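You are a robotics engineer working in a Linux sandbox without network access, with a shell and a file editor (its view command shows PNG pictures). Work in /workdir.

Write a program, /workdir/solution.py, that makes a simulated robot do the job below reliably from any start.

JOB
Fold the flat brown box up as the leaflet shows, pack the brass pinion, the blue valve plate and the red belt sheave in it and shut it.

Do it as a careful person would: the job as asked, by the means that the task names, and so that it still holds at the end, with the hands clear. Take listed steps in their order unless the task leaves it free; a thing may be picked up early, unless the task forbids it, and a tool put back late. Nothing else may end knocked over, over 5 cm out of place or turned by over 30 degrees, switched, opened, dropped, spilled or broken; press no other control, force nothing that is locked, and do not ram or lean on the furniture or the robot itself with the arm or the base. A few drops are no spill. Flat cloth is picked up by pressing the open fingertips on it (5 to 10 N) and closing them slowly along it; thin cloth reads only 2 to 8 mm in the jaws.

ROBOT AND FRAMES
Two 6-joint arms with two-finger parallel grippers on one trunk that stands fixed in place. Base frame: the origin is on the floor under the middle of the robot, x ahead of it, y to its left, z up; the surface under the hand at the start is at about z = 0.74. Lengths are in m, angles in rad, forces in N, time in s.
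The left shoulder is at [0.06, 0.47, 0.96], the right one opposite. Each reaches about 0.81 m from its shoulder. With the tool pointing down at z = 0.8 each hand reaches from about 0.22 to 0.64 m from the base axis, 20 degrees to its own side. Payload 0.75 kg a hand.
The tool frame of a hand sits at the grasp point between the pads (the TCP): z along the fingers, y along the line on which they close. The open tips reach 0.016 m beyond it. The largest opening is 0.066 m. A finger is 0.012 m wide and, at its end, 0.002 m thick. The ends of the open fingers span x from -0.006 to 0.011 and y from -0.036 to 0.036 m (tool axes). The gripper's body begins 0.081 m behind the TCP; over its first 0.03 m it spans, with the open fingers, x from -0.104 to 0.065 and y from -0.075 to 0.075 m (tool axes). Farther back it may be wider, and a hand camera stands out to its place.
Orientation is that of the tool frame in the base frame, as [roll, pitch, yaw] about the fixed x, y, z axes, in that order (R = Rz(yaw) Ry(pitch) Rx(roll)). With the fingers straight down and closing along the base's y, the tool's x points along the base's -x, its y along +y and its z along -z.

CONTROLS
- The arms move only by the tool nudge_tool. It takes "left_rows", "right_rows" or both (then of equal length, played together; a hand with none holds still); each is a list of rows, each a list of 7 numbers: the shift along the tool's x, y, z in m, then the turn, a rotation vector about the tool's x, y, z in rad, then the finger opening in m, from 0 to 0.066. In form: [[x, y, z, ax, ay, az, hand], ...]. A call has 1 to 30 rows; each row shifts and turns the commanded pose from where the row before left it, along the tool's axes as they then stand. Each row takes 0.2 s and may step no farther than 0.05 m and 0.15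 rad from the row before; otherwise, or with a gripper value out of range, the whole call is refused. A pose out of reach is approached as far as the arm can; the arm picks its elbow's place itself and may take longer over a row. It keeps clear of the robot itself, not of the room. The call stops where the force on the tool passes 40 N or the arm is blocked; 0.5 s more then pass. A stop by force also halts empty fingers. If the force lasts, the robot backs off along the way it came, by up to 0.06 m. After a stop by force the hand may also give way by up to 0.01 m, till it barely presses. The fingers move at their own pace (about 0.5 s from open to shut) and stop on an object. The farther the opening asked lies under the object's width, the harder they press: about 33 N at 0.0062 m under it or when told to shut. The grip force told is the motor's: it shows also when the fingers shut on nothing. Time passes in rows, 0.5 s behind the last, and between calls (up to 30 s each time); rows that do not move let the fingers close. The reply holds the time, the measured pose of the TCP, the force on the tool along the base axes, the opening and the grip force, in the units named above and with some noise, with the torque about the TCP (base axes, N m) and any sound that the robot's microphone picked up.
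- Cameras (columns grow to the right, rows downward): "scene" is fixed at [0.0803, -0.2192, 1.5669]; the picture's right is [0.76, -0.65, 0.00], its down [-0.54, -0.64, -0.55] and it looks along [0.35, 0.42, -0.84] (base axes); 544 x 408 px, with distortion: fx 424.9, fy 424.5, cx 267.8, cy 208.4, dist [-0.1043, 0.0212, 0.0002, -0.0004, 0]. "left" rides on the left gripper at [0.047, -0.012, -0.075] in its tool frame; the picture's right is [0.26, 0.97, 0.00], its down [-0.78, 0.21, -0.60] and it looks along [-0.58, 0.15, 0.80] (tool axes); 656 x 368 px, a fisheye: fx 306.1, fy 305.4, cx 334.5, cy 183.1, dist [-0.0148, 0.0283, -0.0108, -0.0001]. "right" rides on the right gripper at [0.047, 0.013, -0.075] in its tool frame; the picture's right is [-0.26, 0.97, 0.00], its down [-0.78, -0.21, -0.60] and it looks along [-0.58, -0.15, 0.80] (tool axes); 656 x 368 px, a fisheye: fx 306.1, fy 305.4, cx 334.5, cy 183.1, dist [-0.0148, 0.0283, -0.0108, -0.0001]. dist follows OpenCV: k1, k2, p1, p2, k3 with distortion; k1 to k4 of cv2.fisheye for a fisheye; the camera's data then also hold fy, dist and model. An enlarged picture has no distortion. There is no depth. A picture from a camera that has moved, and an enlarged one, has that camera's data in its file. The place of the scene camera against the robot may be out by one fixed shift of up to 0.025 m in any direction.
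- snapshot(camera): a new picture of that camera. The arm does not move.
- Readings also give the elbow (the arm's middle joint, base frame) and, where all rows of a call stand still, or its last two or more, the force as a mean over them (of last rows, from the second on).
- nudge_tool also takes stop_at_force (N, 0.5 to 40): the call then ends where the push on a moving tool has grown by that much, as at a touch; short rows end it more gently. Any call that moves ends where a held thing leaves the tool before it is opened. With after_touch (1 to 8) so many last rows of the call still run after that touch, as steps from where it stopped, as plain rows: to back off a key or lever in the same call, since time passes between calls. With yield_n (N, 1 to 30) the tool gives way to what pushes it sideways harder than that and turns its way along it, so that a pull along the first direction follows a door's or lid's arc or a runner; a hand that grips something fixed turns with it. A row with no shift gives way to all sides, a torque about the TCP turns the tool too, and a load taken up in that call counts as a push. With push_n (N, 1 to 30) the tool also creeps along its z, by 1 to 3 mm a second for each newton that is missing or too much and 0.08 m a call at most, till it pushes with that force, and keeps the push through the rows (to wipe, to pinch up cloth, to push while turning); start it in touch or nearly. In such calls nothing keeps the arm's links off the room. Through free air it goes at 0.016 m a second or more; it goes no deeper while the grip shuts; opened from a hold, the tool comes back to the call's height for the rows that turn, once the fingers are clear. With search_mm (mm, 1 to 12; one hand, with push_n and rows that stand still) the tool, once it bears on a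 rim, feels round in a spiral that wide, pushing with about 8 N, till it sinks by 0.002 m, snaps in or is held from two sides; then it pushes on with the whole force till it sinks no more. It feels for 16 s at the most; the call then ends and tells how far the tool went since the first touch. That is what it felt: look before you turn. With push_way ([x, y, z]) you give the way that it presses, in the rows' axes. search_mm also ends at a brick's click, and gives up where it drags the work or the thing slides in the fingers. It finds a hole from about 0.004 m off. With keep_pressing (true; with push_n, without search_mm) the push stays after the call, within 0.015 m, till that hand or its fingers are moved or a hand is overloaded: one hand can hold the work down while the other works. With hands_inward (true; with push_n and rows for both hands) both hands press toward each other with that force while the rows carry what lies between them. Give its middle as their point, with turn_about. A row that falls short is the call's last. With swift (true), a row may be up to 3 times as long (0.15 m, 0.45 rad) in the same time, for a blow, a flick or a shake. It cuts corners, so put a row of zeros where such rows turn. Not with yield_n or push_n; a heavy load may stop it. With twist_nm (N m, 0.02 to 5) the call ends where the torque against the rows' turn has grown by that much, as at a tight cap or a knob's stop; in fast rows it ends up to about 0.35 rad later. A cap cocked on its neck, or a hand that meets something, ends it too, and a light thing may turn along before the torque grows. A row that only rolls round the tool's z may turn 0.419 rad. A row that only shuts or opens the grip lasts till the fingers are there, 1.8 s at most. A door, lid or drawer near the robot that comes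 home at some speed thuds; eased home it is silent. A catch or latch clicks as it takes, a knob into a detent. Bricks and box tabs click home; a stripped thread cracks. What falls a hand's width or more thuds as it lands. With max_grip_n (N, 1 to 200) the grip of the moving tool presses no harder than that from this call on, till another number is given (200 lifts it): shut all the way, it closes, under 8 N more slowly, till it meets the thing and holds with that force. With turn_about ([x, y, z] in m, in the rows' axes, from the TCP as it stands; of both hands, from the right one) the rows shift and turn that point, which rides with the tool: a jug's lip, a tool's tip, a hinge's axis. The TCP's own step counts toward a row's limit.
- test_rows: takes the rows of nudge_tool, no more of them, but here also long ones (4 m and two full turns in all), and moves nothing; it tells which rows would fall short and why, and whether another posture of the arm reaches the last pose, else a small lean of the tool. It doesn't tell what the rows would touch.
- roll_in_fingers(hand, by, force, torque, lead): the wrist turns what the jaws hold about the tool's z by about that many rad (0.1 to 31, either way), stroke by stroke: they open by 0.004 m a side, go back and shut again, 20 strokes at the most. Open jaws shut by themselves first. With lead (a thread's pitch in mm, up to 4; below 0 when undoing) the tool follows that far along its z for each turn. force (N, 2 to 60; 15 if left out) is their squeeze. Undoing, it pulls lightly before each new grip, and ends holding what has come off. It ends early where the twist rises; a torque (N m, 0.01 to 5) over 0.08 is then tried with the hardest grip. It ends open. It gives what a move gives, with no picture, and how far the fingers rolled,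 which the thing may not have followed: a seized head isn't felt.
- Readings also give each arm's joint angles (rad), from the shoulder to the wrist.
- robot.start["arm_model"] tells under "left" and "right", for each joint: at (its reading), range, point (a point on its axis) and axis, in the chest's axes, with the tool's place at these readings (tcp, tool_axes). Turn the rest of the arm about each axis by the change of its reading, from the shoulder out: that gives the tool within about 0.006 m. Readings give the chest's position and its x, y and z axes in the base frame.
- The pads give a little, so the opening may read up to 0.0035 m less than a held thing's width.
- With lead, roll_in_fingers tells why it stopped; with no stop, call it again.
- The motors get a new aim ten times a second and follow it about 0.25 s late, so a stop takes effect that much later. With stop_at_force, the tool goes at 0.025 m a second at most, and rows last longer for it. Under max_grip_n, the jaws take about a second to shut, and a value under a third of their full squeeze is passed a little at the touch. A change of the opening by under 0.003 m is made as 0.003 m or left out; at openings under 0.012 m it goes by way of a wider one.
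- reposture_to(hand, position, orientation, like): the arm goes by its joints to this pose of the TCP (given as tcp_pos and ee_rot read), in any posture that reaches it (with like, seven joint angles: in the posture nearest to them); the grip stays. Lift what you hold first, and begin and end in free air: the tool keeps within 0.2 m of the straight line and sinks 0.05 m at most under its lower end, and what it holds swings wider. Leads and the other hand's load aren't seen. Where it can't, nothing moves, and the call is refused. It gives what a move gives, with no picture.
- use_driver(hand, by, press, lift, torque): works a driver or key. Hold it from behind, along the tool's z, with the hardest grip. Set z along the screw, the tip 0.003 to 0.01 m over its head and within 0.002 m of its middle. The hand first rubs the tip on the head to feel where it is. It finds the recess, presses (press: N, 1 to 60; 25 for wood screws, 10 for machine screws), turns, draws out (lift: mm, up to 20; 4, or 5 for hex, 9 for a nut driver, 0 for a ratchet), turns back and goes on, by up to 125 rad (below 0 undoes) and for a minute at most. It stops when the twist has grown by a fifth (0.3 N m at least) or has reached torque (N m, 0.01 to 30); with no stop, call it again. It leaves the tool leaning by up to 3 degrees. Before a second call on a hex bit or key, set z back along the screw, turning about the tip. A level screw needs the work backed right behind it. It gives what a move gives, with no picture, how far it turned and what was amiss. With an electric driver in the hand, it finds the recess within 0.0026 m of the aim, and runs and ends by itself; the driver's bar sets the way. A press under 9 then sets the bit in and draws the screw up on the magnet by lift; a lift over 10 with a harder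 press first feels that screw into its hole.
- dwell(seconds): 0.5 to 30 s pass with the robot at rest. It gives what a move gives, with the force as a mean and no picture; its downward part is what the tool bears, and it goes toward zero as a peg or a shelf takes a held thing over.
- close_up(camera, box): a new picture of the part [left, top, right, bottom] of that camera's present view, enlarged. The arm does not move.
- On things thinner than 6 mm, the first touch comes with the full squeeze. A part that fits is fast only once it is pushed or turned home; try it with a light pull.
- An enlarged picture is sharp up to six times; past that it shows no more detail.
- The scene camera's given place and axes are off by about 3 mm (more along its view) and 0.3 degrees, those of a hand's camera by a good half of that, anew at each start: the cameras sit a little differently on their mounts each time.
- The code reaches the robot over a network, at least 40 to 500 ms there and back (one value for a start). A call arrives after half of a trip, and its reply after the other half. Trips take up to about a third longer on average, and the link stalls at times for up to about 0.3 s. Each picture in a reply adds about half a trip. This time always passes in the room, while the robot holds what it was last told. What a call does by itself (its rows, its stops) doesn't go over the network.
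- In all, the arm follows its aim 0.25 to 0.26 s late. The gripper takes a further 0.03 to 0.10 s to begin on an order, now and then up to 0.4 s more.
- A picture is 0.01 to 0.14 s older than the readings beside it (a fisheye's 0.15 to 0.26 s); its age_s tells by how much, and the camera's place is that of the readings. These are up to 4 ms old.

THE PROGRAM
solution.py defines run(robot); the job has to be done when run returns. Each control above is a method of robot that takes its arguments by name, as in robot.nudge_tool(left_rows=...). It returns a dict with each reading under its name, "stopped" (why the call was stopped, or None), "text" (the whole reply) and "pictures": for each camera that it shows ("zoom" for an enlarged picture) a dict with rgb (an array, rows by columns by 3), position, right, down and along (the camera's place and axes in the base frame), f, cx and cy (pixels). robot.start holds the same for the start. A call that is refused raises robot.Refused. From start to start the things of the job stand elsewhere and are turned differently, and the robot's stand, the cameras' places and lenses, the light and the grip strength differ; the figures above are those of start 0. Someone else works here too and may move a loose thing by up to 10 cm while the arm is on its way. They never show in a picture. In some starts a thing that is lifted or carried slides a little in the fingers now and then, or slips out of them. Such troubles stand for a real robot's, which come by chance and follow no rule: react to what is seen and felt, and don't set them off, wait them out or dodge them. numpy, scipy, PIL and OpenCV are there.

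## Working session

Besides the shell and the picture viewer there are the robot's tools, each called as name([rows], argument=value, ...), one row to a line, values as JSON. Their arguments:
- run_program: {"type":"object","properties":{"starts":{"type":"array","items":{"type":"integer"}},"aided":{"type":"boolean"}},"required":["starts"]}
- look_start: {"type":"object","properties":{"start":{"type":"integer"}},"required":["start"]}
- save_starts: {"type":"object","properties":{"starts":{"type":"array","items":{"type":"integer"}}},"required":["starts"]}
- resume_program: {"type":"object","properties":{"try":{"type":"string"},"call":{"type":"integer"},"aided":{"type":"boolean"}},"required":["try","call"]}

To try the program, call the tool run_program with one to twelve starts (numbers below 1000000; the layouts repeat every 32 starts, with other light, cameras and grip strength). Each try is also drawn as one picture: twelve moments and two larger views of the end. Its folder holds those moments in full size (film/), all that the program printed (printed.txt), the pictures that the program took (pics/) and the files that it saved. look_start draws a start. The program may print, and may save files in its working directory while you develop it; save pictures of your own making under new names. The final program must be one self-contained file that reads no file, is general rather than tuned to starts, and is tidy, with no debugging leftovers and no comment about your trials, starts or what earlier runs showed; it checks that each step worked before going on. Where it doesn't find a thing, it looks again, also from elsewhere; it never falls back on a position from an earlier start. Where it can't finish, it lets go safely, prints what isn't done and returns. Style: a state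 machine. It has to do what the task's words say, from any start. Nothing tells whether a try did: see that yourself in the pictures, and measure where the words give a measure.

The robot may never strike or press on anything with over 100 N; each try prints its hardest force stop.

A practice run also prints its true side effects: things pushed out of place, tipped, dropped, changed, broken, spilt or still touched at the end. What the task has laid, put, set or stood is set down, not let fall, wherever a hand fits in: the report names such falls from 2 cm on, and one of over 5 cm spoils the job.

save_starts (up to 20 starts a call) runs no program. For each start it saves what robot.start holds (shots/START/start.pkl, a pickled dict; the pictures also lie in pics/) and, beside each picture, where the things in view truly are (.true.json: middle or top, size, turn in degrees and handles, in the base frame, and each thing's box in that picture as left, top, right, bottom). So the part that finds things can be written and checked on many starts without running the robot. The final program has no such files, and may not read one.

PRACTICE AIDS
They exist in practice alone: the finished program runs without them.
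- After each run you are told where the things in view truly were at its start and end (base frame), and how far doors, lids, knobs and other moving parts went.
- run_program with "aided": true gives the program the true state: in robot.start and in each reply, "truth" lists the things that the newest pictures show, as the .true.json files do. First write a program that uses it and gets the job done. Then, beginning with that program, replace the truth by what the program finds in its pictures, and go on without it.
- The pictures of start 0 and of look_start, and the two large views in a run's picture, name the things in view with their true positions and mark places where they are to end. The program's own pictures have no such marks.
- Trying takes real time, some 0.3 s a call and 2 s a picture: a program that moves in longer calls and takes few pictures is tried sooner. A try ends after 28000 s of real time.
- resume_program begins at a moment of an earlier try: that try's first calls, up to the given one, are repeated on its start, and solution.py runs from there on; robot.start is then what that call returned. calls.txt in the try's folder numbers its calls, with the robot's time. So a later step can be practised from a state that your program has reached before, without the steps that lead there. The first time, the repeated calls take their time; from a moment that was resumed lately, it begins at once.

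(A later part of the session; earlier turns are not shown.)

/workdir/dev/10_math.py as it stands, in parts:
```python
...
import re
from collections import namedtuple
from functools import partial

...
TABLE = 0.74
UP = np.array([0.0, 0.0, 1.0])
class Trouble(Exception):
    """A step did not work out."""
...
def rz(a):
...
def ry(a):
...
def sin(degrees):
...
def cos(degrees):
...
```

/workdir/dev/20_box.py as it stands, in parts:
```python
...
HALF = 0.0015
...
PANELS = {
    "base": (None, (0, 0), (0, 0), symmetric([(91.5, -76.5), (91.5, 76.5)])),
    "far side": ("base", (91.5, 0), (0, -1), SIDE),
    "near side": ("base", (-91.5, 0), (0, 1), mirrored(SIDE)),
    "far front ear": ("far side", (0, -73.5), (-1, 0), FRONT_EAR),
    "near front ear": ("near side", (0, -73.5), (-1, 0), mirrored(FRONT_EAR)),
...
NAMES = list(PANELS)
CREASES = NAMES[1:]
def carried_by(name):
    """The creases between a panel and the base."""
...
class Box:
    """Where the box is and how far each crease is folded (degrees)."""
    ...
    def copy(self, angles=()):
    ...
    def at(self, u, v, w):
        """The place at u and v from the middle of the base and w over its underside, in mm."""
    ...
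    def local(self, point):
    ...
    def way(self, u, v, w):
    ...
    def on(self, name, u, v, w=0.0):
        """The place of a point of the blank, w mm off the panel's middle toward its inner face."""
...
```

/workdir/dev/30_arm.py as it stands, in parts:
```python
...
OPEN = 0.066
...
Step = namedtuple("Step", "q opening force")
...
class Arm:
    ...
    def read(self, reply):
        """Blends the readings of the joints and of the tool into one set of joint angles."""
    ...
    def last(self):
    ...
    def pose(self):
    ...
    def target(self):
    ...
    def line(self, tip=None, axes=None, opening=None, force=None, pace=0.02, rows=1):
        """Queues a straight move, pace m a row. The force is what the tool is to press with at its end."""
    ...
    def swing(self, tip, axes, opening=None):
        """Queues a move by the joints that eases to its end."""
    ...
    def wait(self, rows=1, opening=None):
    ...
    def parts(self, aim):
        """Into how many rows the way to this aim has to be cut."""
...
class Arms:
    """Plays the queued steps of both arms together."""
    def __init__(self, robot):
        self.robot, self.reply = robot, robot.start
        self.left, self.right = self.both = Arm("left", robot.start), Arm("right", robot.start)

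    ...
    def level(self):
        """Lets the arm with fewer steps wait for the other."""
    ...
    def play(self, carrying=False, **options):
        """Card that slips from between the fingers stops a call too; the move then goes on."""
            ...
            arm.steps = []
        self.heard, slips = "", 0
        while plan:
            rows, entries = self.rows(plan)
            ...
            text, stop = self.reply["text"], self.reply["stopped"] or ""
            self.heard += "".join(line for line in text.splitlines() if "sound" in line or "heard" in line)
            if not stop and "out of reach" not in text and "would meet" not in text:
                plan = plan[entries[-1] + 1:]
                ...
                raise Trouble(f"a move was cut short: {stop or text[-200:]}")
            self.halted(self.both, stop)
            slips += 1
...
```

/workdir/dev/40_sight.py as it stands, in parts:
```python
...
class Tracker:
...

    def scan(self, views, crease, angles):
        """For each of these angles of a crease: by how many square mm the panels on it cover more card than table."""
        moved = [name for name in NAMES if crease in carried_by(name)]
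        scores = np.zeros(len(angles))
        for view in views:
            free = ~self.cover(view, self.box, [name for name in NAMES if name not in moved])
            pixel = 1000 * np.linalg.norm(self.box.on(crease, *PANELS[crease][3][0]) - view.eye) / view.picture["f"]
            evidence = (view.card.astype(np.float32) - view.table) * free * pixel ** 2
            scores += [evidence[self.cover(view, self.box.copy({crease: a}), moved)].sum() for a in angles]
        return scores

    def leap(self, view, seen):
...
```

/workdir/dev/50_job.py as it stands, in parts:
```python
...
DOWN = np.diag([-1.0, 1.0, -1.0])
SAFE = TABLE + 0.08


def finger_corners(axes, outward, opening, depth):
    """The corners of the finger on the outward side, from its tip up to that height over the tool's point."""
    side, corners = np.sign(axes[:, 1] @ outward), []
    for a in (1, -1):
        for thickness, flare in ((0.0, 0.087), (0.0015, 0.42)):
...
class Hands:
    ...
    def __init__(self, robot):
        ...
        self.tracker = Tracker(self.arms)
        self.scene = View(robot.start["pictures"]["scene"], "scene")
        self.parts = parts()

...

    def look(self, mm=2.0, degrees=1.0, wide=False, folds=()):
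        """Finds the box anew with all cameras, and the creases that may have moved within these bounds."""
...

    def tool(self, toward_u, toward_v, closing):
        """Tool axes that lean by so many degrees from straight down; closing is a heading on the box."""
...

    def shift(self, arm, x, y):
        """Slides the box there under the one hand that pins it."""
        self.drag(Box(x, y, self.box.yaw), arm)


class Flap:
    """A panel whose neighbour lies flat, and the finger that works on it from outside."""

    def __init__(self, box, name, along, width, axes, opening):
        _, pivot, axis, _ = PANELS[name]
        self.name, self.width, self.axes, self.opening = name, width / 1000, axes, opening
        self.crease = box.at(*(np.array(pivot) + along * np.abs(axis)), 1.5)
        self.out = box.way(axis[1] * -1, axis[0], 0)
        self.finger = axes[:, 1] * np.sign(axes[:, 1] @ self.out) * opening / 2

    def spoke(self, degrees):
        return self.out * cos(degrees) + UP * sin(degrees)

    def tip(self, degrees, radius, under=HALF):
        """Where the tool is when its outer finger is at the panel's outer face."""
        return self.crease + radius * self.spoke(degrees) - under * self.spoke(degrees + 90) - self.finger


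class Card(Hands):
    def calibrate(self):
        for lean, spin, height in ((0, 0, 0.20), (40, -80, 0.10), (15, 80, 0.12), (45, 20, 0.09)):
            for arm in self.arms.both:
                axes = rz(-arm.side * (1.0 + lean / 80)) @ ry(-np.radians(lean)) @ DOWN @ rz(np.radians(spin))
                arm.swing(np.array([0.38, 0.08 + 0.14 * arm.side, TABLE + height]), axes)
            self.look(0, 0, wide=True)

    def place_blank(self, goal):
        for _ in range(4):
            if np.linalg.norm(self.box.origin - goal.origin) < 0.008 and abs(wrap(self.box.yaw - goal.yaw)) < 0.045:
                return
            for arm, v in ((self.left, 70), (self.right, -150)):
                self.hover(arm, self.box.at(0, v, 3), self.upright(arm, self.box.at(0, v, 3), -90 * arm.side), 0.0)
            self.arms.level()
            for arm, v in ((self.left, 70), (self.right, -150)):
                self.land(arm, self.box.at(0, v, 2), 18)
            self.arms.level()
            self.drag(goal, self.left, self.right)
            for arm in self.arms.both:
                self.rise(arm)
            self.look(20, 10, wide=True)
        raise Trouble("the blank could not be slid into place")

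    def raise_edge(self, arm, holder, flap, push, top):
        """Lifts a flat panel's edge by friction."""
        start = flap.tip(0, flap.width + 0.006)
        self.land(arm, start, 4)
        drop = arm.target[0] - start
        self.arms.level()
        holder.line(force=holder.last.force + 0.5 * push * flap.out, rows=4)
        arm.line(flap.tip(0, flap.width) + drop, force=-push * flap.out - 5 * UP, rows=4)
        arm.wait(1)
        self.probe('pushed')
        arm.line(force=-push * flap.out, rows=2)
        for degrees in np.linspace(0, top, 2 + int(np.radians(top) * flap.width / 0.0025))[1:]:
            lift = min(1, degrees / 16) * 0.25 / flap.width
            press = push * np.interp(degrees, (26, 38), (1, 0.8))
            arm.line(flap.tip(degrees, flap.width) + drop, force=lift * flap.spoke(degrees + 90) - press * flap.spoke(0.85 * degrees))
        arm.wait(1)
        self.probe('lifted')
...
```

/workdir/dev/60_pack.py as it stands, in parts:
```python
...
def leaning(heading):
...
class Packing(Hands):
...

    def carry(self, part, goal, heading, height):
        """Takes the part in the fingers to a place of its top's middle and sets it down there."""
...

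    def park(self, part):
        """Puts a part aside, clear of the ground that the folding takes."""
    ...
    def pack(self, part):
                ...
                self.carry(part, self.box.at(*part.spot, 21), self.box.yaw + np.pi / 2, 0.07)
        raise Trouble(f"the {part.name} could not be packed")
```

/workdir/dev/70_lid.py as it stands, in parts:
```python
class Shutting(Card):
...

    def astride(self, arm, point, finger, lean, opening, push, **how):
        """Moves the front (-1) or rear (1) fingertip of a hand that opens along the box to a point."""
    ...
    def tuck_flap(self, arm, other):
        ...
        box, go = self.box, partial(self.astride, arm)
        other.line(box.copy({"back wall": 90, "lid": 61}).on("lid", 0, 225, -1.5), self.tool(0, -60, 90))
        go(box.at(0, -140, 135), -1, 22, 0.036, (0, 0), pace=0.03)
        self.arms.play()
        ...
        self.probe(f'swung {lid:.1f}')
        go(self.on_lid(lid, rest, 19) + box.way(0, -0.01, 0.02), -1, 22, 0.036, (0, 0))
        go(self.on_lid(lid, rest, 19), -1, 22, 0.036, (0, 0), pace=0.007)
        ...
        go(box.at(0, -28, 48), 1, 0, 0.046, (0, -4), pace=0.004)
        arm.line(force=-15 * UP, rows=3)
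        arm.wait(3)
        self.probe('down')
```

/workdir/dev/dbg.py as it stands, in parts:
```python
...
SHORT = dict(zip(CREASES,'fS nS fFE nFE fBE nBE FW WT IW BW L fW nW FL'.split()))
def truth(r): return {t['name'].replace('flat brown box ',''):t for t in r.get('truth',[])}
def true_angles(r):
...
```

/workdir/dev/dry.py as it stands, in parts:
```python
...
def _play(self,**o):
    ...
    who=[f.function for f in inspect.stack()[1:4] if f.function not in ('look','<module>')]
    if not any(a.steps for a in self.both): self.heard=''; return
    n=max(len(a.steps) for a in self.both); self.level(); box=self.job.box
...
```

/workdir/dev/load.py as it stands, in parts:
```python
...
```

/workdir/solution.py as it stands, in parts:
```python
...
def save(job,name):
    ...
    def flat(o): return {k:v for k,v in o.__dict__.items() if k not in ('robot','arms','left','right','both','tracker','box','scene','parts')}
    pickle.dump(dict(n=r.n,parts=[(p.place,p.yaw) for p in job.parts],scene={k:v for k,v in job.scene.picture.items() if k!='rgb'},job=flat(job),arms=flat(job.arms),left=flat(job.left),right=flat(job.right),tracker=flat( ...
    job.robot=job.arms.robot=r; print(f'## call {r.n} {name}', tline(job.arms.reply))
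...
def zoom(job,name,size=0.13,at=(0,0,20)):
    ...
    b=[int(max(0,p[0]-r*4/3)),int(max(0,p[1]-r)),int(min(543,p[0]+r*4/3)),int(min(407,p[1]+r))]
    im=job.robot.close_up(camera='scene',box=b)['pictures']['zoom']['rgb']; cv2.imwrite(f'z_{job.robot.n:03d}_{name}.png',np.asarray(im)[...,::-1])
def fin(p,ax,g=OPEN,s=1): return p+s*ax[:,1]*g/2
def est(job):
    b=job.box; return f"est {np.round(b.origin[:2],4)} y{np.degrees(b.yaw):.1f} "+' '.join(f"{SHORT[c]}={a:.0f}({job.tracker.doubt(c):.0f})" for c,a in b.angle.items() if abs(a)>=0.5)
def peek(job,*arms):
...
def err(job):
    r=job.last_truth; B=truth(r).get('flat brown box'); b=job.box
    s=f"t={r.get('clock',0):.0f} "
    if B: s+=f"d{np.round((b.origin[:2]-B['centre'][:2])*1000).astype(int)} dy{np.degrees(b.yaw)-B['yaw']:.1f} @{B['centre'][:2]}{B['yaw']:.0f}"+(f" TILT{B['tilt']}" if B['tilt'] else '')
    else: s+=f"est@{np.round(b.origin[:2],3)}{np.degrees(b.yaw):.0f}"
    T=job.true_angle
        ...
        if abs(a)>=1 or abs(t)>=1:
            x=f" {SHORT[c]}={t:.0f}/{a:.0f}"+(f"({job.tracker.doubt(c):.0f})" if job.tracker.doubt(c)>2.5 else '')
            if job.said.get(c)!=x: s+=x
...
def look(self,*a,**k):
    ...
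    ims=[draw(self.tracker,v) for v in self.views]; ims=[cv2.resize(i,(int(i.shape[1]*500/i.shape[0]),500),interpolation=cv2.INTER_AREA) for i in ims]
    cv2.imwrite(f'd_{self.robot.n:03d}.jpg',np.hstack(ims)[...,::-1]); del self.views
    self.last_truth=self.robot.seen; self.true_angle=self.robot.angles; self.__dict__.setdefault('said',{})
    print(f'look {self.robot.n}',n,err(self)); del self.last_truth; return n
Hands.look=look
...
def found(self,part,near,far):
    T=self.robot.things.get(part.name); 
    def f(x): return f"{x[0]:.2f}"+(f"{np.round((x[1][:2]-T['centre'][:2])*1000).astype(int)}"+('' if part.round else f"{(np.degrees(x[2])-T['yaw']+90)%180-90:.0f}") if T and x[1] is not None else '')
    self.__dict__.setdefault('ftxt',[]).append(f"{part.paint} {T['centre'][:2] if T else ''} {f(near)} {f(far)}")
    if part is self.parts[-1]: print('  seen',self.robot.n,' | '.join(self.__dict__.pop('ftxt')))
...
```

```bash
cd /workdir; python3 - <<'E'
p='dev/30_arm.py'; s=open(p).read()
s=s.replace('''            self.heard += "".join(line for line in text.splitlines() if "sound" in line or "heard" in line)
''','''            self.clicks += str(self.reply.get("heard")).count("click")
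''').replace('''        self.heard, slips = "", 0
''','''        slips = 0
''').replace("self.robot, self.reply = robot, robot.start","self.robot, self.reply, self.clicks = robot, robot.start, 0").replace("self.halted(self.both, stop)","self.halted(self.both, stop)  #dev")
open(p,'w').write(s)
p='dev/10_math.py'; s=open(p).read()
s=s.replace("from collections import namedtuple\n","from collections import Counter, namedtuple\nfrom contextlib import suppress\nfrom enum import Enum\n")
open(p,'w').write(s)
p='dev/40_sight.py'; s=open(p).read()
s=s.replace('''    def scan(self, views, crease, angles):
        """For each of these angles of a crease: by how many square mm the panels on it cover more card than table."""
        moved = [name for name in NAMES if crease in carried_by(name)]
        scores = np.zeros(len(angles))
        for view in views:
            free = ~self.cover(view, self.box, [name for name in NAMES if name not in moved])
            pixel = 1000 * np.linalg.norm(self.box.on(crease, *PANELS[crease][3][0]) - view.eye) / view.picture["f"]
            evidence = (view.card.astype(np.float32) - view.table) * free * pixel ** 2
            scores += [evidence[self.cover(view, self.box.copy({crease: a}), moved)].sum() for a in angles]
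        return scores
''','''    def scan(self, views, guesses):
        """For each guess at some creases: by how many square mm the panels on them cover more card than table."""
        moved = [name for name in NAMES if guesses[0].keys() & carried_by(name)]
        scores = np.zeros(len(guesses))
        for view in views:
            free = ~self.cover(view, self.box, [name for name in NAMES if name not in moved])
            pixel = 1000 * np.linalg.norm(self.box.on(moved[0], *PANELS[moved[0]][3][0]) - view.eye) / view.picture["f"]
            evidence = (view.card.astype(np.float32) - view.table) * free * pixel ** 2
            scores += [evidence[self.cover(view, self.box.copy(guess), moved)].sum() for guess in guesses]
        return scores

    def misfit(self, views):
        """The share of table among what shows where the box should be."""
        known = [name for name in NAMES if all(self.doubt(crease) < 5 for crease in carried_by(name))]
        covers = [self.cover(view, self.box, known) for view in views]
        table, card = np.sum([(view.table[on].sum(), view.card[on].sum()) for view, on in zip(views, covers)], 0)
        return table / (table + card + 1)
''')
open(p,'w').write(s)

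p='dev/50_job.py'; s=open(p).read()
s=s[:s.index("class Card(Hands):")]
a=s.index("    def look(self"); b=s.index("    def tool(self")
s=s[:a]+'''    def look(self, mm=3.0, degrees=2.0, wide=False, folds=()):
        """Finds the box anew with all cameras, and the creases that may have moved within these bounds."""
        self.arms.play()
        tracker = self.tracker
        views = [self.overview(self.box.at(0, 50, 20), 0.22 + 0.1 * (mm > 20)), self.view(self.left), self.view(self.right)]
        self.misfit = tracker.misfit(views)  #dev
        if not wide and tracker.misfit(views) > 0.15:
            return self.look(50, 15, True, folds)
        for _ in range(2):
            before = self.box.origin.copy()
            tracker.loosen(mm, degrees)
            for crease, low, high in folds:
                angles = np.arange(low, high + 1, 3.0)
                scores = tracker.scan(views, [{crease: a} for a in angles]) - np.abs(angles - self.box.angle[crease])
                tracker.expect(crease, angles[scores.argmax()], 6)
            self.fits = [tracker.update(view, wide) for view in views]
            if not folds or np.linalg.norm(self.box.origin - before) < 0.004:
                break
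        return views

'''+s[b:]
a=s.index("    def shift(self"); b=s.index("class Flap")
s=s[:a]+'''    def shift(self, arm, x, y):
        """Slides the box there under the one hand that pins it."""
        if np.linalg.norm(self.box.origin[:2] - (x, y)) > 0.012:
            self.drag(Box(x, y, self.box.yaw), arm)

    def line_up(self, x, y):
        """Slides and turns the box under both hands until it lies there, square to the robot."""
        goal = Box(x, y)
        spots = (70, -150) if self.box.angle["front wall"] + self.box.angle["wall top"] < 10 else (190, -30)
        for _ in range(5):
            if np.linalg.norm(self.box.origin - goal.origin) < 0.01 and abs(self.box.yaw) < 0.05:
                return
            points = {arm: self.box.at(0, v, 2) for arm, v in zip(self.arms.both, spots)}
            arms = [arm for arm in points if np.linalg.norm(points[arm] - arm.shoulder) < 0.72]
            if not arms:
                break
            for arm in arms:
                self.hover(arm, points[arm], self.upright(arm, points[arm], -90 * arm.side), 0.0)
            self.arms.level()
            for arm in arms:
                self.land(arm, points[arm], 18)
            before = self.box.origin.copy()
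            self.look()
            if np.linalg.norm(self.box.origin - before) < 0.02:
                self.drag(goal if len(arms) > 1 else Box(x, y, self.box.yaw), *arms)
            for arm in arms:
                self.rise(arm)
            self.look(20, 10, wide=True)
        raise Trouble("the box does not slide into place")

    def stand_by(self, *arms):
        """Takes hands off the work and to their own side."""
        for arm in arms:
            with suppress(OutOfReach):
                self.rise(arm, TABLE + 0.12)
            point = np.array([0.38, 0.06 + 0.28 * arm.side, TABLE + 0.2])
            arm.swing(point, rz(-arm.side * 0.9) @ ry(-0.5) @ DOWN, OPEN)


'''+s[b:]
s+='''class Card(Hands):
    """Raising and bending panels."""

    def raise_edge(self, arm, holder, flap, push, top):
        """Lifts a flat panel's edge by friction."""
        start = flap.tip(0, flap.width + 0.006)
        self.land(arm, start, 4)
        drop = arm.target[0] - start
        self.arms.level()
        holder.line(force=holder.last.force + 0.5 * push * flap.out, rows=4)
        arm.line(flap.tip(0, flap.width) + drop, force=-push * flap.out - 5 * UP, rows=4)
        arm.wait(1)
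        self.probe('pushed')  #dev
        arm.line(force=-push * flap.out, rows=2)
        for degrees in np.linspace(0, top, 2 + int(np.radians(top) * flap.width / 0.0025))[1:]:
            lift = min(1, degrees / 16) * 0.25 / flap.width * flap.spoke(degrees + 90)
            press = push * np.interp(degrees, (26, 38), (1, 0.8)) * flap.spoke(0.85 * degrees)
            arm.line(flap.tip(degrees, flap.width) + drop, force=lift - press)
        arm.wait(1)
        self.probe('lifted')  #dev

    def let_down(self, arm, holder, flap):
        """Draws the finger back from a raised edge."""
        self.arms.level()
        holder.line(force=holder.last.force * UP, rows=2)
        arm.line(force=np.zeros(3), rows=2)
        tip = arm.target[0]
        reach = (flap.tip(0, flap.width + 0.012) - tip) @ flap.out
        arm.line(tip + reach * flap.out + 0.008 * UP, pace=0.015)

    def bend(self, arm, flap, peak, moment):
        """Gets behind a raised panel, bends it that far and waits for the crease to set."""
        now, radius = self.box.angle[flap.name], flap.width - 0.011
        drop = UP * 0.0055 * abs(flap.axes[2, 0])
        under = UP * np.clip(flap.width * sin(now), 0.003, 0.009)
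        outside = flap.tip(now, flap.width) + drop - under + (0.010 + 0.01 * (now > 45)) * flap.out
        arm.line(outside + under + 0.02 * UP, flap.axes, flap.opening, pace=0.025)
        arm.line(outside, pace=0.012)
        arm.line(flap.tip(now, flap.width) + drop - under, force=-6 * flap.out * (now < 30), rows=3)
        for degrees in np.arange(now + 6, 61, 6):
            push = 0.7 * moment / flap.width * flap.spoke(degrees + 90) - 5 * cos(1.5 * degrees) * flap.spoke(degrees)
            arm.line(flap.tip(degrees, flap.width) + drop - under, force=push)
        self.probe('60')  #dev
        for degrees in np.linspace(max(now, 66), peak, int(peak / 6) - 9):
            push = np.interp(degrees, (66, 160), (0.6, 1)) * moment / radius * flap.spoke(degrees + 90)
            arm.line(flap.tip(degrees, radius) + drop * np.interp(degrees, (90, 130), (0, 1)), force=push)
        for _ in range(4):
            arm.wait(2)
            self.arms.play()
            short = -arm.miss @ flap.spoke(peak + 90)
            self.probe(f'short {short*1000:.1f}')  #dev
            if short < 0.001:
                break
            arm.line(force=arm.last.force + min(3, 0.4 + 500 * short) * flap.spoke(peak + 90), rows=2)
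        arm.wait(16)
        self.probe('peak')  #dev
        arm.line(force=np.zeros(3), rows=3)
        arm.line(arm.target[0] * (1, 1, 0) + (flap.crease[2] + flap.width + 0.012) * UP + 0.012 * flap.out, pace=0.008)
        self.rise(arm)

    def fold_up(self, name, width, lifting, bending, least, goal, moment):
        """The left hand folds a panel until it stays up. Lifting and bending tell where and how the hand does each."""
        arm, holder = self.left, self.right
        peak = (goal + 10) / KEPT

        def flap(along, lean, opening):
            return Flap(self.box, name, along, width, self.tool(*lean), opening)

        for _ in range(6):
            if self.box.angle[name] >= least:
                return
            if self.box.angle[name] < 7:
                arm.line(flap(*lifting).tip(0, width / 1000 + 0.009) + 0.02 * UP, flap(*lifting).axes, OPEN, pace=0.025)
                self.raise_edge(arm, holder, flap(*lifting), 14, 35)
                self.let_down(arm, holder, flap(*lifting))
                self.tracker.expect(name, 16, 8)
                self.look(folds=[(name, 0, 60)])
                continue
            self.bend(arm, flap(*bending), peak, moment)
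            self.tracker.expect(name, goal, 6)
            ears = [(ear, -60, 30) for ear in CREASES if PANELS[ear][0] == name]
            for ear, _, _ in ears:
                self.tracker.expect(ear, -20, 12)
            self.look(folds=[(name, 0, 120)] + ears)
            if self.box.angle[name] > goal - 25:
                peak = min(172, peak + (goal - self.box.angle[name]) / KEPT)
        raise Trouble(f"the {name} does not stay up")


class Folding(Card):
    """From the blank to the tray."""

    def fold_side(self, sign):
        lean = (-11 * sign, -22 if sign > 0 else -12, 180 + 10 * sign)
        if sign < 0:
            self.hover(self.left, self.box.at(0, 110, 0), self.tool(*lean), OPEN)
        self.pin(self.right, -40 if sign > 0 else 30, -20, self.tool(6, 32, 0))
        self.shift(self.right, 0.385 if sign > 0 else 0.425, 0.085)
        self.hover(self.left, self.box.at(112 * sign, 5, 0), self.tool(*lean), OPEN)
        self.look(8, 3)
        self.fold_up(SIDES[sign] + " side", 45, (5, lean, OPEN), (50, lean, OPEN), 83, 88, 0.24)

    def fold_ear(self, arm, name, axes, peak):
        """Sweeps one fingertip round the corner with the ear before it; low at first, or the side would tip in."""
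        side, (_, v), _, outline = PANELS[name]
        u, opening = PANELS[side][1][0], 0.036
        radius = (max(abs(corner[1] - v) for corner in outline) - 15) / 1000

        def place(degrees, clear=0.0):
            along = self.box.way(-np.sign(u) * sin(degrees), np.sign(v) * cos(degrees), 0)
            inward = self.box.way(-np.sign(u) * cos(degrees), -np.sign(v) * sin(degrees), 0)
            height = np.interp(degrees, (60, 110), (13, 26))
            corners = finger_corners(axes, self.box.way(u, 0, 0), opening, (42 - height) / 1000)
            tip = self.box.at(u, v, height) + (radius - corners[::2].mean(0) @ along) * along
            return tip - (max(corners @ inward) + HALF + clear) * inward, inward

        first = min(self.box.angle[name], 0) - 8
        self.hover(arm, place(first, 0.005)[0], axes, opening)
        arm.line(place(first, 0.005)[0], pace=0.015)
        for degrees in np.linspace(first, peak, 20):
            tip, inward = place(degrees)
            arm.line(tip, force=np.interp(degrees, (first, first + 30, 150), (0, 1.5, 2.5)) * inward)
        arm.wait(12)
        self.arms.play()
        self.probe('ear')  #dev
        swept = np.linalg.norm(arm.miss) < 0.011
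        for degrees in np.linspace(peak - 15, 70, 4):
            arm.line(place(degrees)[0], force=np.zeros(3))
        self.rise(arm)
        self.tracker.expect(name, 86, 8)
        self.tracker.expect(side, self.box.angle[side] - 4, 5)
        self.look(folds=[(name, -45, 120)])
        if not swept or self.box.angle[name] < 30:
            self.tracker.expect(name, min(self.box.angle[name], 0), 30)
            raise Trouble(f"the {name} did not turn in")
        self.tracker.expect(name, 86, 2)

    def fold_ears(self, end):
        arm, holder = (self.left, self.right) if end == "back" else (self.right, self.left)
        self.hover(arm, self.box.at(0, 130 * arm.side, 0), self.tool(*EAR_LEANS["near", end]), 0.036)
        if end == "back":
            self.pin(holder, 0, -35, self.tool(0, 32, 0), 22)
            self.shift(holder, 0.40, 0.08)
        else:
            self.pin(holder, 0, 35, self.tool(0, -30, 180), 22)
            self.shift(holder, 0.385, 0.02)
        self.look(8, 3)
        for side in ("near", "far"):
            if self.box.angle[f"{side} {end} ear"] < 80:
                self.fold_ear(arm, f"{side} {end} ear", self.tool(*EAR_LEANS[side, end]), 155)

    def square_side(self, arm, sign):
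        """Pushes a side upright until its ears stand on the base."""
        axes, out, opening = self.tool(*EAR_LEANS[SIDES[sign], "front"]), self.box.way(sign, 0, 0), 0.036
        finger = axes[:, 1] * np.sign(axes[:, 1] @ out) * opening / 2
        outside, against = (self.box.at(sign * u, -40, 38) - finger for u in (109, 93))
        self.hover(arm, outside, axes, opening)
        arm.line(outside, pace=0.015)
        arm.line(against, force=-3 * out, rows=4)
        arm.wait(3)
        self.probe('square')  #dev
        arm.line((outside + against) / 2, force=np.zeros(3), rows=2)
        self.rise(arm)
        self.tracker.expect(SIDES[sign] + " side", 89, 3)

    def front_spot(self, wall, top, inner, radius):
        """Where a point of the inner wall's outer face is at these angles: mm inside the wall's crease and over it."""
        folded = self.box.copy({"front wall": wall, "wall top": top, "inner wall": inner})
        return folded.local(folded.on("inner wall", 0, -128.2 - radius, -1.5))[1:] + (76.5, -1.5)

    def kink_front(self, arm, holder):
        """Lifts the inner wall's edge and pushes it on, so that the wall top takes a set."""
        flap = Flap(self.box, "front wall", 0, 96, arm.target[1], OPEN)
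        self.raise_edge(arm, holder, flap, 14, 12)
        for share in np.linspace(0, 1, 11)[1:]:
            a, b = self.front_spot(*np.array([4, 10, 8]) + share * np.array([8, 35, 5]), 44.3)
            push = np.interp(share, (0, 0.3, 1), (14, 10, 7)), np.interp(share, (0, 0.3, 1), (-0.5, 0.5, 0))
            arm.line(self.box.at(0, a - 76.5, b - 0.5) - flap.finger, force=self.box.way(0, *push))
        arm.wait(3)
        self.probe('kinked')  #dev
        self.let_down(arm, holder, flap)
        for crease, angle, spread in zip(FRONT, (2, 20, 2), (2, 8, 2)):
            self.tracker.expect(crease, angle, spread)

    def at_front(self, arm, a, b, elevation, gap, push, shut=False, **how):
        """Moves the front fingertip a mm inside the front wall's crease and b mm over it."""
        centre = self.box.at(0, a - 76.5 - gap / 2 * sin(elevation), b + 1.5 - gap / 2 * cos(elevation))
        arm.line(centre, self.tool(0, 90 - elevation, 90), 0.0 if shut else gap / 1000, self.box.way(0, *push), **how)

    def roll_over(self, arm):
        """The front finger raises the wall and rolls it over the ears; the rear finger keeps it upright."""
        bent, go = self.box.angle["wall top"], partial(self.at_front, arm)
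        a, b = self.front_spot(2, bent, 2, 44.3)
        go(a - 14, b + 15, 58, 0, (0, 0))
        go(a - 10, max(4, b - 16), 58, 0, (0, 0))
        go(a + 1, max(4, b - 16), 58, 0, (4, 0), rows=3)
        self.probe('under')  #dev
        for wall in np.r_[3:10:2, np.linspace(12, 88, 16)]:
            top, inner = np.interp(wall, (2, 12), (bent, bent + 14)), np.interp(wall, (2, 12), (2, 9))
            edge, spot = (self.front_spot(wall, top, inner, r) for r in (44.3, np.interp(wall, (50, 80), (29, 22))))
            inside = np.interp(wall + top + inner, (70, 100), (0, 1))
            spot = (1 - inside) * (edge + (1, -16)) + inside * spot
            tilt = max(70, wall + top + inner)
            go(*spot, 58, np.interp(wall, (45, 88), (0, 66)), 4.5 * np.array([sin(tilt), cos(tilt)]))
        self.probe('upright')  #dev
        for turn in np.linspace(bent + 23, 145, 16)[1:]:
            top = min(92, turn - 12)
            spot = self.front_spot(90, top, turn - top, np.interp(turn, (105, 140), (22, 29)))
            elevation, rear = np.interp(turn, (80, 150), (58, 87)), np.interp(turn, (85, 100, 130), (-30, -12, -1.5))
            push = np.interp(turn, (35, 55, 120, 180), (6, 10, 10, 8)) * np.array([max(0, cos(turn)), -max(0.3, sin(turn))])
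            go(*spot, elevation, min(66, (spot[0] - rear) / sin(elevation)), push)
        self.probe('rolled')  #dev

    def seat_tabs(self, arm):
        """Pinches the double wall and pushes its tabs into their slots. Tells whether it was thin enough."""
        self.at_front(arm, 22.5, 8, 88, 24, (0, -2), rows=4)
        self.at_front(arm, 8.5, 8, 86, 10, (0, 0), shut=True, rows=4)
        arm.wait(2)
        self.at_front(arm, 8.5, 8, 95, 10, (0, -22), shut=True, rows=5)
        self.arms.play()
        self.probe('seated')  #dev
        thin = 0.006 < arm.opening < 0.012
        arm.line(force=np.zeros(3), rows=2)
        arm.wait(4, 0.03)
        self.rise(arm)
        self.arms.play()
        return thin

    def fold_front(self):
        arm, holder, lean = self.right, self.left, (8, 16, 80)
        self.pin(holder, 0, 38, self.tool(0, -30, 180))
        self.shift(holder, 0.385, 0.055)
        self.look(8, 3)
        for sign in SIDES:
            self.square_side(arm, sign)
        self.hover(arm, self.box.at(0, -150, 0), self.tool(*lean), OPEN)
        self.look()
        if self.box.angle["wall top"] < 12:
            self.kink_front(arm, holder)
            self.look(folds=[("wall top", 0, 70)])
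        if self.box.angle["wall top"] < 12:
            raise Trouble("the front wall's edge did not come up")
        self.arms.clicks = 0
        self.roll_over(arm)
        thin = self.seat_tabs(arm)
        if thin and self.arms.clicks < 2:
            self.pin(arm, 0, -71, self.tool(0, 15, 0), 25, 48)
            self.rise(arm)
            self.arms.play()
        home = thin and self.arms.clicks
        for crease, angle in zip(FRONT, (90, 80, 100) if home else (52, 43, 60)):
            self.tracker.expect(crease, angle, 1 if home else 10)
        self.look()
        if not home:
            raise Trouble("the front wall's tabs did not click home")
'''
s=s.replace('''SAFE = TABLE + 0.08
''','''SAFE = TABLE + 0.08
KEPT = 0.645  # the share of a further bend that a crease keeps
SIDES = {1: "far", -1: "near"}
FRONT = ("front wall", "wall top", "inner wall")
EAR_LEANS = {("far", "back"): (0, -24, 180), ("near", "back"): (0, -20, 180),
             ("far", "front"): (4, 32, 0), ("near", "front"): (0, 22, 0)}
''')
open(p,'w').write(s)

p='dev/60_pack.py'; s=open(p).read()
import re
s=re.sub(r"(self\.(probe|found)\(.*\))\n",r"\1  #dev\n",s)
a=s.index("    def carry(self"); b=s.index("    def park(self")
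s=s[:a]+'''    def set_down(self, tip, axes, height):
        arm = self.right
        self.rise(arm, TABLE + height)
        arm.line(np.r_[tip[:2], TABLE + height], axes, pace=0.03)
        arm.line(tip + 0.015 * UP, pace=0.015)
        arm.line(tip, pace=0.005)
        arm.line(force=-3 * UP, rows=2)
        self.arms.play(carrying=True)
        self.probe('set')  #dev

    def carry(self, part, goal, heading, height):
        """Takes the part in the fingers to a place of its top's middle, or back if the way is barred."""
        arm = self.right
        tip, axes = arm.target
        try:
            self.set_down(goal + (tip[2] - part.place[2]) * UP, leaning(heading), height)
        except Trouble as trouble:
            print(f"Carrying the {part.name}: {trouble}")
            if arm.opening > part.width - 0.008:
                self.set_down(tip, axes, height)
        arm.line(opening=part.width + 0.012, force=np.zeros(3), rows=4)
        self.back_off(part)

'''+s[b:]
s=s.replace('''        raise Trouble(f"the {part.name} could not be packed")
''','''        raise Trouble(f"the {part.name} could not be packed")

    def clear_ground(self):
        self.stand_by(self.left)
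        self.survey(*self.parts)
        for part in sorted(self.parts, key=lambda part: part.place[1]) + self.parts:
            self.park(part)

    def pack_all(self):
        self.stand_by(self.right)
        self.look()
        self.survey(*self.parts)
        for part in self.parts * 2:
            self.pack(part)
''')
open(p,'w').write(s)

p='dev/70_lid.py'; s=open(p).read()
tuck=s[s.index("    def astride"):]
tuck=re.sub(r"(self\.(probe|found)\(.*\))\n",r"\1  #dev\n",tuck)
tuck=tuck.replace('''        go(self.on_lid(lid, rest, 19) + box''','''        if lid < 54:
            raise Trouble("the lid meets something on its way down")
        go(self.on_lid(lid, rest, 19) + box''').replace("self.on_lid","self.on_flap").replace('''        arm.line(force=-15 * UP, rows=3)
''','''        go(box.at(0, -72.5, 47), -1, 6, 0.046, (0, -18), rows=4)
''').replace('''        other.line(box.copy({"back wall": 90, "lid": 61}).on("lid", 0, 225, -1.5), self.tool(0, -60, 90))
''','')
s='''

LID_FOLDS = [("back wall", 0, 70), ("lid", -9, 60), ("back wall", 0, 70)]
SHUT, AJAR = {"back wall": 87, "lid": 92, "flap": 87}, {"back wall": 49, "lid": 45, "flap": 58}


class Shutting(Card):
    """From the tray to the shut box."""

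    def hold_rim(self, x, y):
        """The right hand pins the front wall's top and slides the tray there."""
        self.pin(self.right, 0, -73, self.tool(0, 20, 0), 20, 48)
        self.shift(self.right, x, y)
        self.look(8, 3, folds=LID_FOLDS)

    def raise_back(self):
        """Gets under the lid's edge and swings it up until the back wall stands against the ears."""
        arm, holder, lean = self.left, self.right, (8, -18, 100)
        self.hover(arm, self.box.at(0, 230, 0), self.tool(*lean), OPEN)
        self.pin(holder, 0, -30, self.tool(0, 15, 0))
        self.shift(holder, 0.39, -0.01)
        self.look(8, 3, folds=LID_FOLDS)
        if self.box.on("flap", 0, 302)[2] < TABLE + 0.014:
            flap = Flap(self.box, "back wall", 0, 225.5, self.tool(*lean), OPEN)
            self.raise_edge(arm, holder, flap, 11, 29)
            self.let_down(arm, holder, flap)
        self.pin(holder, 0, -73, self.tool(0, 32, 0), 15, 48)
        flap = Flap(self.box, "back wall", 0, 225.5, self.tool(0, -45, 90), OPEN)
        self.get_under(arm, flap, 0.204)
        for degrees in np.r_[3:20:3, 20:113:4]:
            arm.line(flap.tip(degrees, 0.2), force=1.2 * flap.spoke(degrees + 90), pace=0.03)
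        arm.wait(6)
        self.probe('top')  #dev
        for degrees in range(105, 44, -10):
            arm.line(flap.tip(degrees, 0.2), force=np.zeros(3), pace=0.045)
        arm.line(flap.tip(35, 0.26), pace=0.04)
        self.tracker.expect("back wall", 46, 8)
        self.tracker.expect("lid", 15, 8)
        self.look(folds=LID_FOLDS)
        if self.box.angle["back wall"] < 25:
            raise Trouble("the back wall did not come up")

    def get_under(self, arm, flap, radius):
        """Slides the outer finger in under the lid from behind."""
        outside = flap.tip(0, 0.236) + 0.005 * UP
        self.hover(arm, outside, flap.axes, OPEN, TABLE + 0.12)
        arm.line(outside + 0.015 * UP, pace=0.025)
        arm.line(outside, pace=0.008)
        arm.line(flap.tip(0, radius) + 0.005 * UP, pace=0.01)
        self.arms.level()

    def lay_lid(self, u, v):
        """The right hand presses the lid down on the table and holds it there."""
        arm = self.right
        angles = {crease: self.box.angle[crease] for crease in ("back wall", "lid")}
        path = [self.box.copy({crease: angle * share for crease, angle in angles.items()}).on("lid", u, v, 3)
                for share in np.linspace(1.3, 0, 3 + int(abs(sum(angles.values())) / 4))]
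        self.hover(arm, path[0], self.tool(0, 26, 0), 0.0)
        for tip in path:
            arm.line(tip)
        self.probe('laid')  #dev
        self.land(arm, self.box.at(u, v, 2), 25)
        for crease in angles:
            self.tracker.expect(crease, 0, 2)

    def fold_wings(self):
        self.stand_by(self.left)
        self.hold_rim(0.41, -0.13)
        self.lay_lid(0, 140)
        self.shift(self.right, 0.425, -0.13)
        for sign in SIDES:
            lean = (-11 * sign, -28 if sign > 0 else -22, 180 + 10 * sign)
            self.hover(self.left, self.box.at(0, 280, 0), self.tool(*lean), OPEN)
            self.hover(self.left, self.box.at(100 * sign, 195, 0), self.tool(*lean), OPEN)
            self.look(8, 3)
            self.fold_up(SIDES[sign] + " wing", 38.5, (195, lean, OPEN), (222, lean, 0.03), 87, 92, 0.15)

    def fold_flap(self):
        """The flap is left half way: its spring is what keeps the lid shut."""
        lean = (8, -18, 100)
        self.hover(self.left, self.box.at(0, 310, 0), self.tool(*lean), OPEN)
        self.arms.level()
        self.lay_lid(-25, 178)
        self.look()
        self.fold_up("flap", 37, (5, lean, OPEN), (40, (0, -26, 90), 0.024), 42, 50, 0.2)

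    def on_flap(self, lid, flap, radius):
        """The place on the flap's outer face, so many mm from its crease, with the back wall upright."""
        return self.box.copy({"back wall": 90, "lid": lid, "flap": flap}).on("flap", 0, 265 + radius, -1.5)

    def swing_lid(self, arm, holder):
        """Gets one finger behind the lid and swings it over the tray, the back wall first."""
        box = self.box
        flap = Flap(box, "back wall", 0, 225.5, self.tool(0, -45, 90), OPEN)
        back, first = box.angle["back wall"], box.angle["back wall"] + box.angle["lid"]
        if first < 40:
            self.get_under(arm, flap, 0.169)
        else:
            arm.swing(box.on("lid", 0, 243, -40) - flap.finger, flap.axes, OPEN)
        for total in np.linspace(first, 150, int((150 - first) / 5)):
            wall = np.interp(total, (first, max(120, first + 40)), (back, 90))
            spot = box.copy({"back wall": wall, "lid": total - wall}).on("lid", 0, 243, -1.5)
            arm.line(spot - flap.finger, force=box.way(0, -sin(total), cos(total)), pace=0.03)
            if total > 112 and holder.last.force.any():
                self.arms.level()
                holder.line(force=np.zeros(3), rows=2)
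                holder.line(box.at(0, -90, 70))
                holder.line(box.at(0, -170, 100), pace=0.04)
                self.arms.level()
                holder.swing(box.at(0, -170, 130), self.tool(0, 22, 90), 0.036)
        arm.line(spot, opening=0.0, rows=4)
        arm.line(box.copy({"back wall": 90, "lid": 61}).on("lid", 0, 225, -1.5), self.tool(0, -60, 90))
        self.arms.level()

'''+tuck+'''
    def shut_lid(self):
        self.stand_by(self.left)
        self.hold_rim(0.39, -0.01)
        self.swing_lid(self.left, self.right)
        for crease, angle in AJAR.items():
            self.tracker.expect(crease, self.box.angle[crease] if crease == "flap" else angle, 8)
        self.tuck_flap(self.right, self.left)
        self.left.line(self.box.at(0, 110, 45), force=np.zeros(3))
        self.stand_by(self.left, self.right)
        self.left.wait(10)
        self.arms.play()
        views = [self.overview(self.box.at(0, 30, 60), 0.2), self.view(self.left), self.view(self.right)]
        guesses = [{**SHUT, "lid": lid} for lid in range(92, 70, -4)] + [AJAR]
        scores = self.tracker.scan(views, guesses)
        self.note('shut', np.round(scores - scores.max()))  #dev
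        seen = guesses[np.argmax(scores > scores.max() - 300)]
        for crease, angle in seen.items():
            self.tracker.expect(crease, angle, 4)
        if seen["lid"] < 88:
            raise Trouble("the lid did not stay down")
'''
open(p,'w').write(s)
open('dev/80_job.py','w').write('''

class State(Enum):
    FIND = "find the box"
    CLEAR = "put the parts aside"
    PLACE = "slide the box into reach"
    FAR_SIDE = "fold up the far side"
    NEAR_SIDE = "fold up the near side"
    BACK_EARS = "turn in the back ears"
    FRONT_EARS = "turn in the front ears"
    FRONT_WALL = "roll the front wall over the ears"
    BACK_WALL = "raise the back wall"
    PACK = "pack the three parts"
    WINGS = "fold the lid's wings"
    FLAP = "fold the lid's flap"
    SHUT = "shut the lid"
    DONE = "done"


ORDER = list(State)
TRIES = 4


class Job(Folding, Packing, Shutting):
    """The state machine. A step that has checked its work leads to the next state; one in trouble is done again."""

    def find_box(self):
        """Finds the blank, then learns the errors of the arms by looking at it from several postures."""
        box, share = self.tracker.search(self.scene)
        self.note('share', share)  #dev
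        if share < 0.4:
            self.stand_by(self.left, self.right)
            self.arms.play()
            box, share = max((self.tracker.search(self.view(arm)) for arm in (None, *self.arms.both)), key=lambda x: x[1])
        if share < 0.25:
            raise Trouble("the box is not to be seen")
        self.tracker.box = box
        self.tracker.loosen(30, 4)
        for lean, spin, height in ((0, 0, 0.20), (40, -80, 0.10), (15, 80, 0.12), (45, 20, 0.09)):
            for arm in self.arms.both:
                axes = rz(-arm.side * (1.0 + lean / 80)) @ ry(-np.radians(lean)) @ DOWN @ rz(np.radians(spin))
                arm.swing(np.array([0.38, 0.08 + 0.14 * arm.side, TABLE + height]), axes)
            self.look(0, 0, wide=True)

    def step(self, state):
        return {State.FIND: self.find_box,
                State.CLEAR: self.clear_ground,
                State.PLACE: partial(self.line_up, 0.385, 0.09),
                State.FAR_SIDE: partial(self.fold_side, 1),
                State.NEAR_SIDE: partial(self.fold_side, -1),
                State.BACK_EARS: partial(self.fold_ears, "back"),
                State.FRONT_EARS: partial(self.fold_ears, "front"),
                State.FRONT_WALL: self.fold_front,
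                State.BACK_WALL: self.raise_back,
                State.PACK: self.pack_all,
                State.WINGS: self.fold_wings,
                State.FLAP: self.fold_flap,
                State.SHUT: self.shut_lid}[state]

    def let_go(self):
        """Takes both hands off the work and looks at it afresh."""
        for _ in range(3):
            with suppress(Trouble, self.robot.Refused):
                for arm in self.arms.both:
                    arm.steps = []
                self.stand_by(self.left, self.right)
                self.look(10, 5)
                return

    def run(self, state=State.FIND):
        troubles = Counter()
        while state is not State.DONE and troubles[state] < TRIES:
            self.entered(state)  #dev
            try:
                self.step(state)()
                state = ORDER[ORDER.index(state) + 1]
            except (Trouble, self.robot.Refused) as trouble:
                print(f"Trying to {state.value}: {trouble}")
                troubles[state] += 1
                self.let_go()
        left = [later.value for later in ORDER[ORDER.index(state):-1]]
        print("Not done: " + ", ".join(left) if left else "The box is folded, packed and shut.")
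''')
E
cat > dev/harness.py <<'E'


class Counted:
    angles={}; seen={}; things={}
    def __init__(s, robot, n=0): s._r=robot; s.start=robot.start; s.Refused=robot.Refused; s.n=n
    def __getattr__(s,k):
        f=getattr(s._r,k)
        def g(**kw):
            s.n+=1; r=f(**kw); s.angles.update(true_angles(r)); s.things.update(truth(r))
            if 'flat brown box' in truth(r): s.seen['truth']=r['truth']
            if 'clock' in r: s.seen['clock']=r['clock']
            if r.get('heard'): log('   HEARD',s.n,r['heard'])
            return r
        return g
import builtins, time as _time
VERBOSE=False; STOP=None; _t0=_time.time()
def log(*a):
    with open('log.txt','a') as f: builtins.print(*a,file=f)
    if VERBOSE: builtins.print(*a)
def print(*a,**k):
    with open('log.txt','a') as f: builtins.print('!!',*a,file=f)
    builtins.print(*[str(x)[:170] for x in a])
class Stop(BaseException): pass
def save(job,name):
    job.arms.play()
    r=job.robot; rep=job.arms.reply; job.arms.reply={k:v for k,v in rep.items() if k!='pictures'}
    def flat(o): return {k:v for k,v in o.__dict__.items() if k not in ('robot','arms','left','right','both','tracker','box','scene','parts','views')}
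    pickle.dump(dict(n=r.n,parts=[(p.place,p.yaw) for p in job.parts],scene={k:v for k,v in job.scene.picture.items() if k!='rgb'},job=flat(job),arms=flat(job.arms),tracker=flat(job.tracker),box=flat(job.box),angles=dict(r.angles),left={**flat(job.left),'done':tuple(job.left.done)},right={**flat(job.right),'done':tuple(job.right.done)}),open(f'state_{r.n}_{name}.pkl','wb'))
    log(f'## call {r.n} {name} real {_time.time()-_t0:.0f}')
def entered(job,state):
    save(job,state.name)
    if state.name==STOP: raise Stop
Hands.entered=entered; Hands.note=lambda s,*a: log('  ',*a)
def begin(robot,state=None):
    C=Counted(robot)
    if state:
        import base64; S=pickle.loads(base64.b64decode(state)); C.n=S['n']; C.angles.update(S.get('angles',{}))
        C.start={**S['arms']['reply'],'pictures':{'scene':{**S['scene'],'rgb':np.zeros((408,544,3),np.uint8)}}}
    job=Job(C)
    if state:
        for k,o in dict(job=job,arms=job.arms,left=job.left,right=job.right,tracker=job.tracker,box=job.box).items(): o.__dict__.update(S[k])
        for a in job.arms.both: a.done=Step(*a.done)
        for p,x in zip(job.parts,S.get('parts',[])): p.place,p.yaw=x
    return job
def whole(robot,first='FIND'):
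    j=begin(robot,STATE)
    try: j.run(State[first])
    except Stop: pass
    print(' '.join(f"{SHORT[c]}={j.robot.angles.get(c,0):.0f}" for c in CREASES),f'real {_time.time()-_t0:.0f}')
    return j
def rep(job,tag,*arms):
    log('  ',tag,tdiff(job.arms.reply),*[f"| {a.name[0]} {np.round(job.box.local(a.pose[0])).astype(int)} e{np.round(job.box.axes.T@(a.pose[0]-a.target[0])*1000).astype(int)} F{np.round(job.box.axes.T@a.force).astype(int)} g{a.opening*1000:.1f}".replace('  ',' ').replace('[ ','[') for a in arms])
def zoom(job,name,size=0.13,at=(0,0,20)):
    im=job.overview(job.box.at(*at),size).picture['rgb']; cv2.imwrite(f'z_{job.robot.n:03d}_{name}.png',np.asarray(im)[...,::-1])
def err(job):
    r=job.robot.seen; B=truth(r).get('flat brown box'); b=job.box
    s=f"t={r.get('clock',0):.0f} "
    if B: s+=f"d{np.round((b.origin[:2]-B['centre'][:2])*1000).astype(int)}{np.degrees(b.yaw)-B['yaw']:.0f} @{B['centre'][:2]}{B['yaw']:.0f}"+(f" TILT{B['tilt']}" if B['tilt'] else '')
    else: s+=f"est@{np.round(b.origin[:2],3)}{np.degrees(b.yaw):.0f}"
    for c,a in b.angle.items():
        t=job.robot.angles.get(c,0); was=job.said.get(c,(0,0))
        if abs(a-was[1])>=2 or abs(t-was[0])>=2: s+=f" {SHORT[c]}={t:.0f}/{a:.0f}"+(f"({job.tracker.doubt(c):.0f})" if job.tracker.doubt(c)>2.5 else ''); job.said[c]=t,a
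    return s
_look=Hands.look
def look(self,*a,**k):
    n=self.robot.n; views=_look(self,*a,**k)
    ims=[draw(self.tracker,v) for v in views]; ims=[cv2.resize(i,(int(i.shape[1]*400/i.shape[0]),400),interpolation=cv2.INTER_AREA) for i in ims]
    cv2.imwrite(f'd_{self.robot.n:03d}.jpg',np.hstack(ims)[...,::-1])
    if not isinstance(next(iter(self.__dict__.setdefault('said',{}).values()),()),tuple): self.said={}
    log(f'look {self.robot.n}',self.fits,f'm{self.misfit:.2f}',err(self)); return views
Hands.look=look
def probe(self,tag):
    if PROBE is True or str(tag).split()[0] in PROBE or not any(a.steps for a in self.arms.both):
        self.arms.play(); rep(self,tag,*([a for a in self.arms.both if a.done.force[2]>-14 and a.target[0][2]<TABLE+0.19] or self.arms.both))
Hands.probe=probe; PROBE=[]
_told={}
def tdiff(r):
    B=truth(r).get('flat brown box',{}); now={SHORT[c]:round(a) for c,a in true_angles(r).items()}
    now={k:v for k,v in now.items() if abs(_told.get(k,0)-v)>=2}
    if B and (B['tilt'] or np.hypot(*np.subtract(B['centre'][:2],_told.get('xy',(0,0))))>0.0025): now['@']=f"{B['centre'][:2]}{B['yaw']:.0f}"+(f"T{B['tilt']}" if B['tilt'] else ''); _told['xy']=B['centre'][:2]
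    _told.update(now); return ' '.join(f'{k}={v}' for k,v in now.items())
def halted(self,moving,stop): log('   HALT',stop[:40],[(a.name,np.round(a.force).tolist(),round(a.opening*1000,1)) for a in self.both])
Arms.halted=halted
def found(self,part,near,far):
    T=self.robot.things.get(part.name)
    def f(x): return f"{x[0]:.2f}"+('' if x[1] is None or x[0]<0.5 else f"{np.round((x[1][:2]-T['centre'][:2])*1000).astype(int)}"+('' if part.round else f"{(np.degrees(x[2])-T['yaw']+90)%180-90:.0f}") if T else f"{np.round(x[1][:2],3)}")
    self.__dict__.setdefault('ftxt',[]).append(f"{part.paint} {T['centre'][:2] if T else ''} {f(near)} {f(far)}")
    if part is self.parts[-1]: log('  seen',self.robot.n,' | '.join(self.__dict__.pop('ftxt')))
Hands.found=found
E
cat > dev/out <<'E'
#!/bin/bash
# dev/out [run] [from-pattern] [cols]
d=$(ls -d /workdir/runs/${1}* | tail -1); sed -n "/${2:-.}/,\$p" $d/log.txt | cut -c1-${3:-200}
E
cat >> dev/dry.py <<'E'
Dry.note=Dry.found=lambda s,*a:None
E
sed -i "s/self.heard=''; return/return/; s/^    self.heard=''$//" dev/dry.py
dev/mk <<'E'
PROBE=['lifted','peak','kinked','rolled','top','in','down']
def run(robot): whole(robot)
E
python3 - <<'E'
exec(open('/workdir/dev/load.py').read())
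import pickle
for s in range(16):
    st=pickle.load(open(f'/workdir/shots/{s}/start.pkl','rb')); j=Job(Fake(st)); b,sh=j.tracker.search(j.scene)
    print(s,round(float(sh),2),b.origin[:2],round(np.degrees(b.yaw)),[round(float(np.linalg.norm(b.at(0,v,2)-a.shoulder)),2) for a,v in zip(j.arms.both,(70,-150))])
E
```

```text
0 0.98 [0.45  0.198] 21 [0.47, 0.72]
1 1.11 [0.39 0.09] 21 [0.49, 0.61]
2 1.13 [0.41 0.21] 18 [0.44, 0.7]
3 1.12 [0.486 0.146] 12 [0.53, 0.69]
4 0.91 [ 0.398 -0.002] -30 [0.6, 0.48]
5 1.02 [0.522 0.222] 3 [0.54, 0.75]
6 0.99 [0.378 0.354] 3 [0.39, 0.78]
7 1.07 [0.35  0.082] 3 [0.48, 0.55]
8 1.14 [0.466 0.146] 30 [0.5, 0.72]
9 1.12 [0.434 0.166] -12 [0.5, 0.64]
10 1.13 [0.382 0.122] -36 [0.51, 0.57]
11 0.94 [0.37  0.234] -39 [0.45, 0.66]
12 0.93 [0.326 0.166] 18 [0.4, 0.62]
13 1.12 [0.346 0.122] 12 [0.45, 0.59]
14 1.06 [0.41  0.042] -9 [0.55, 0.54]
15 1.09 [0.442 0.034] -27 [0.6, 0.53]
```

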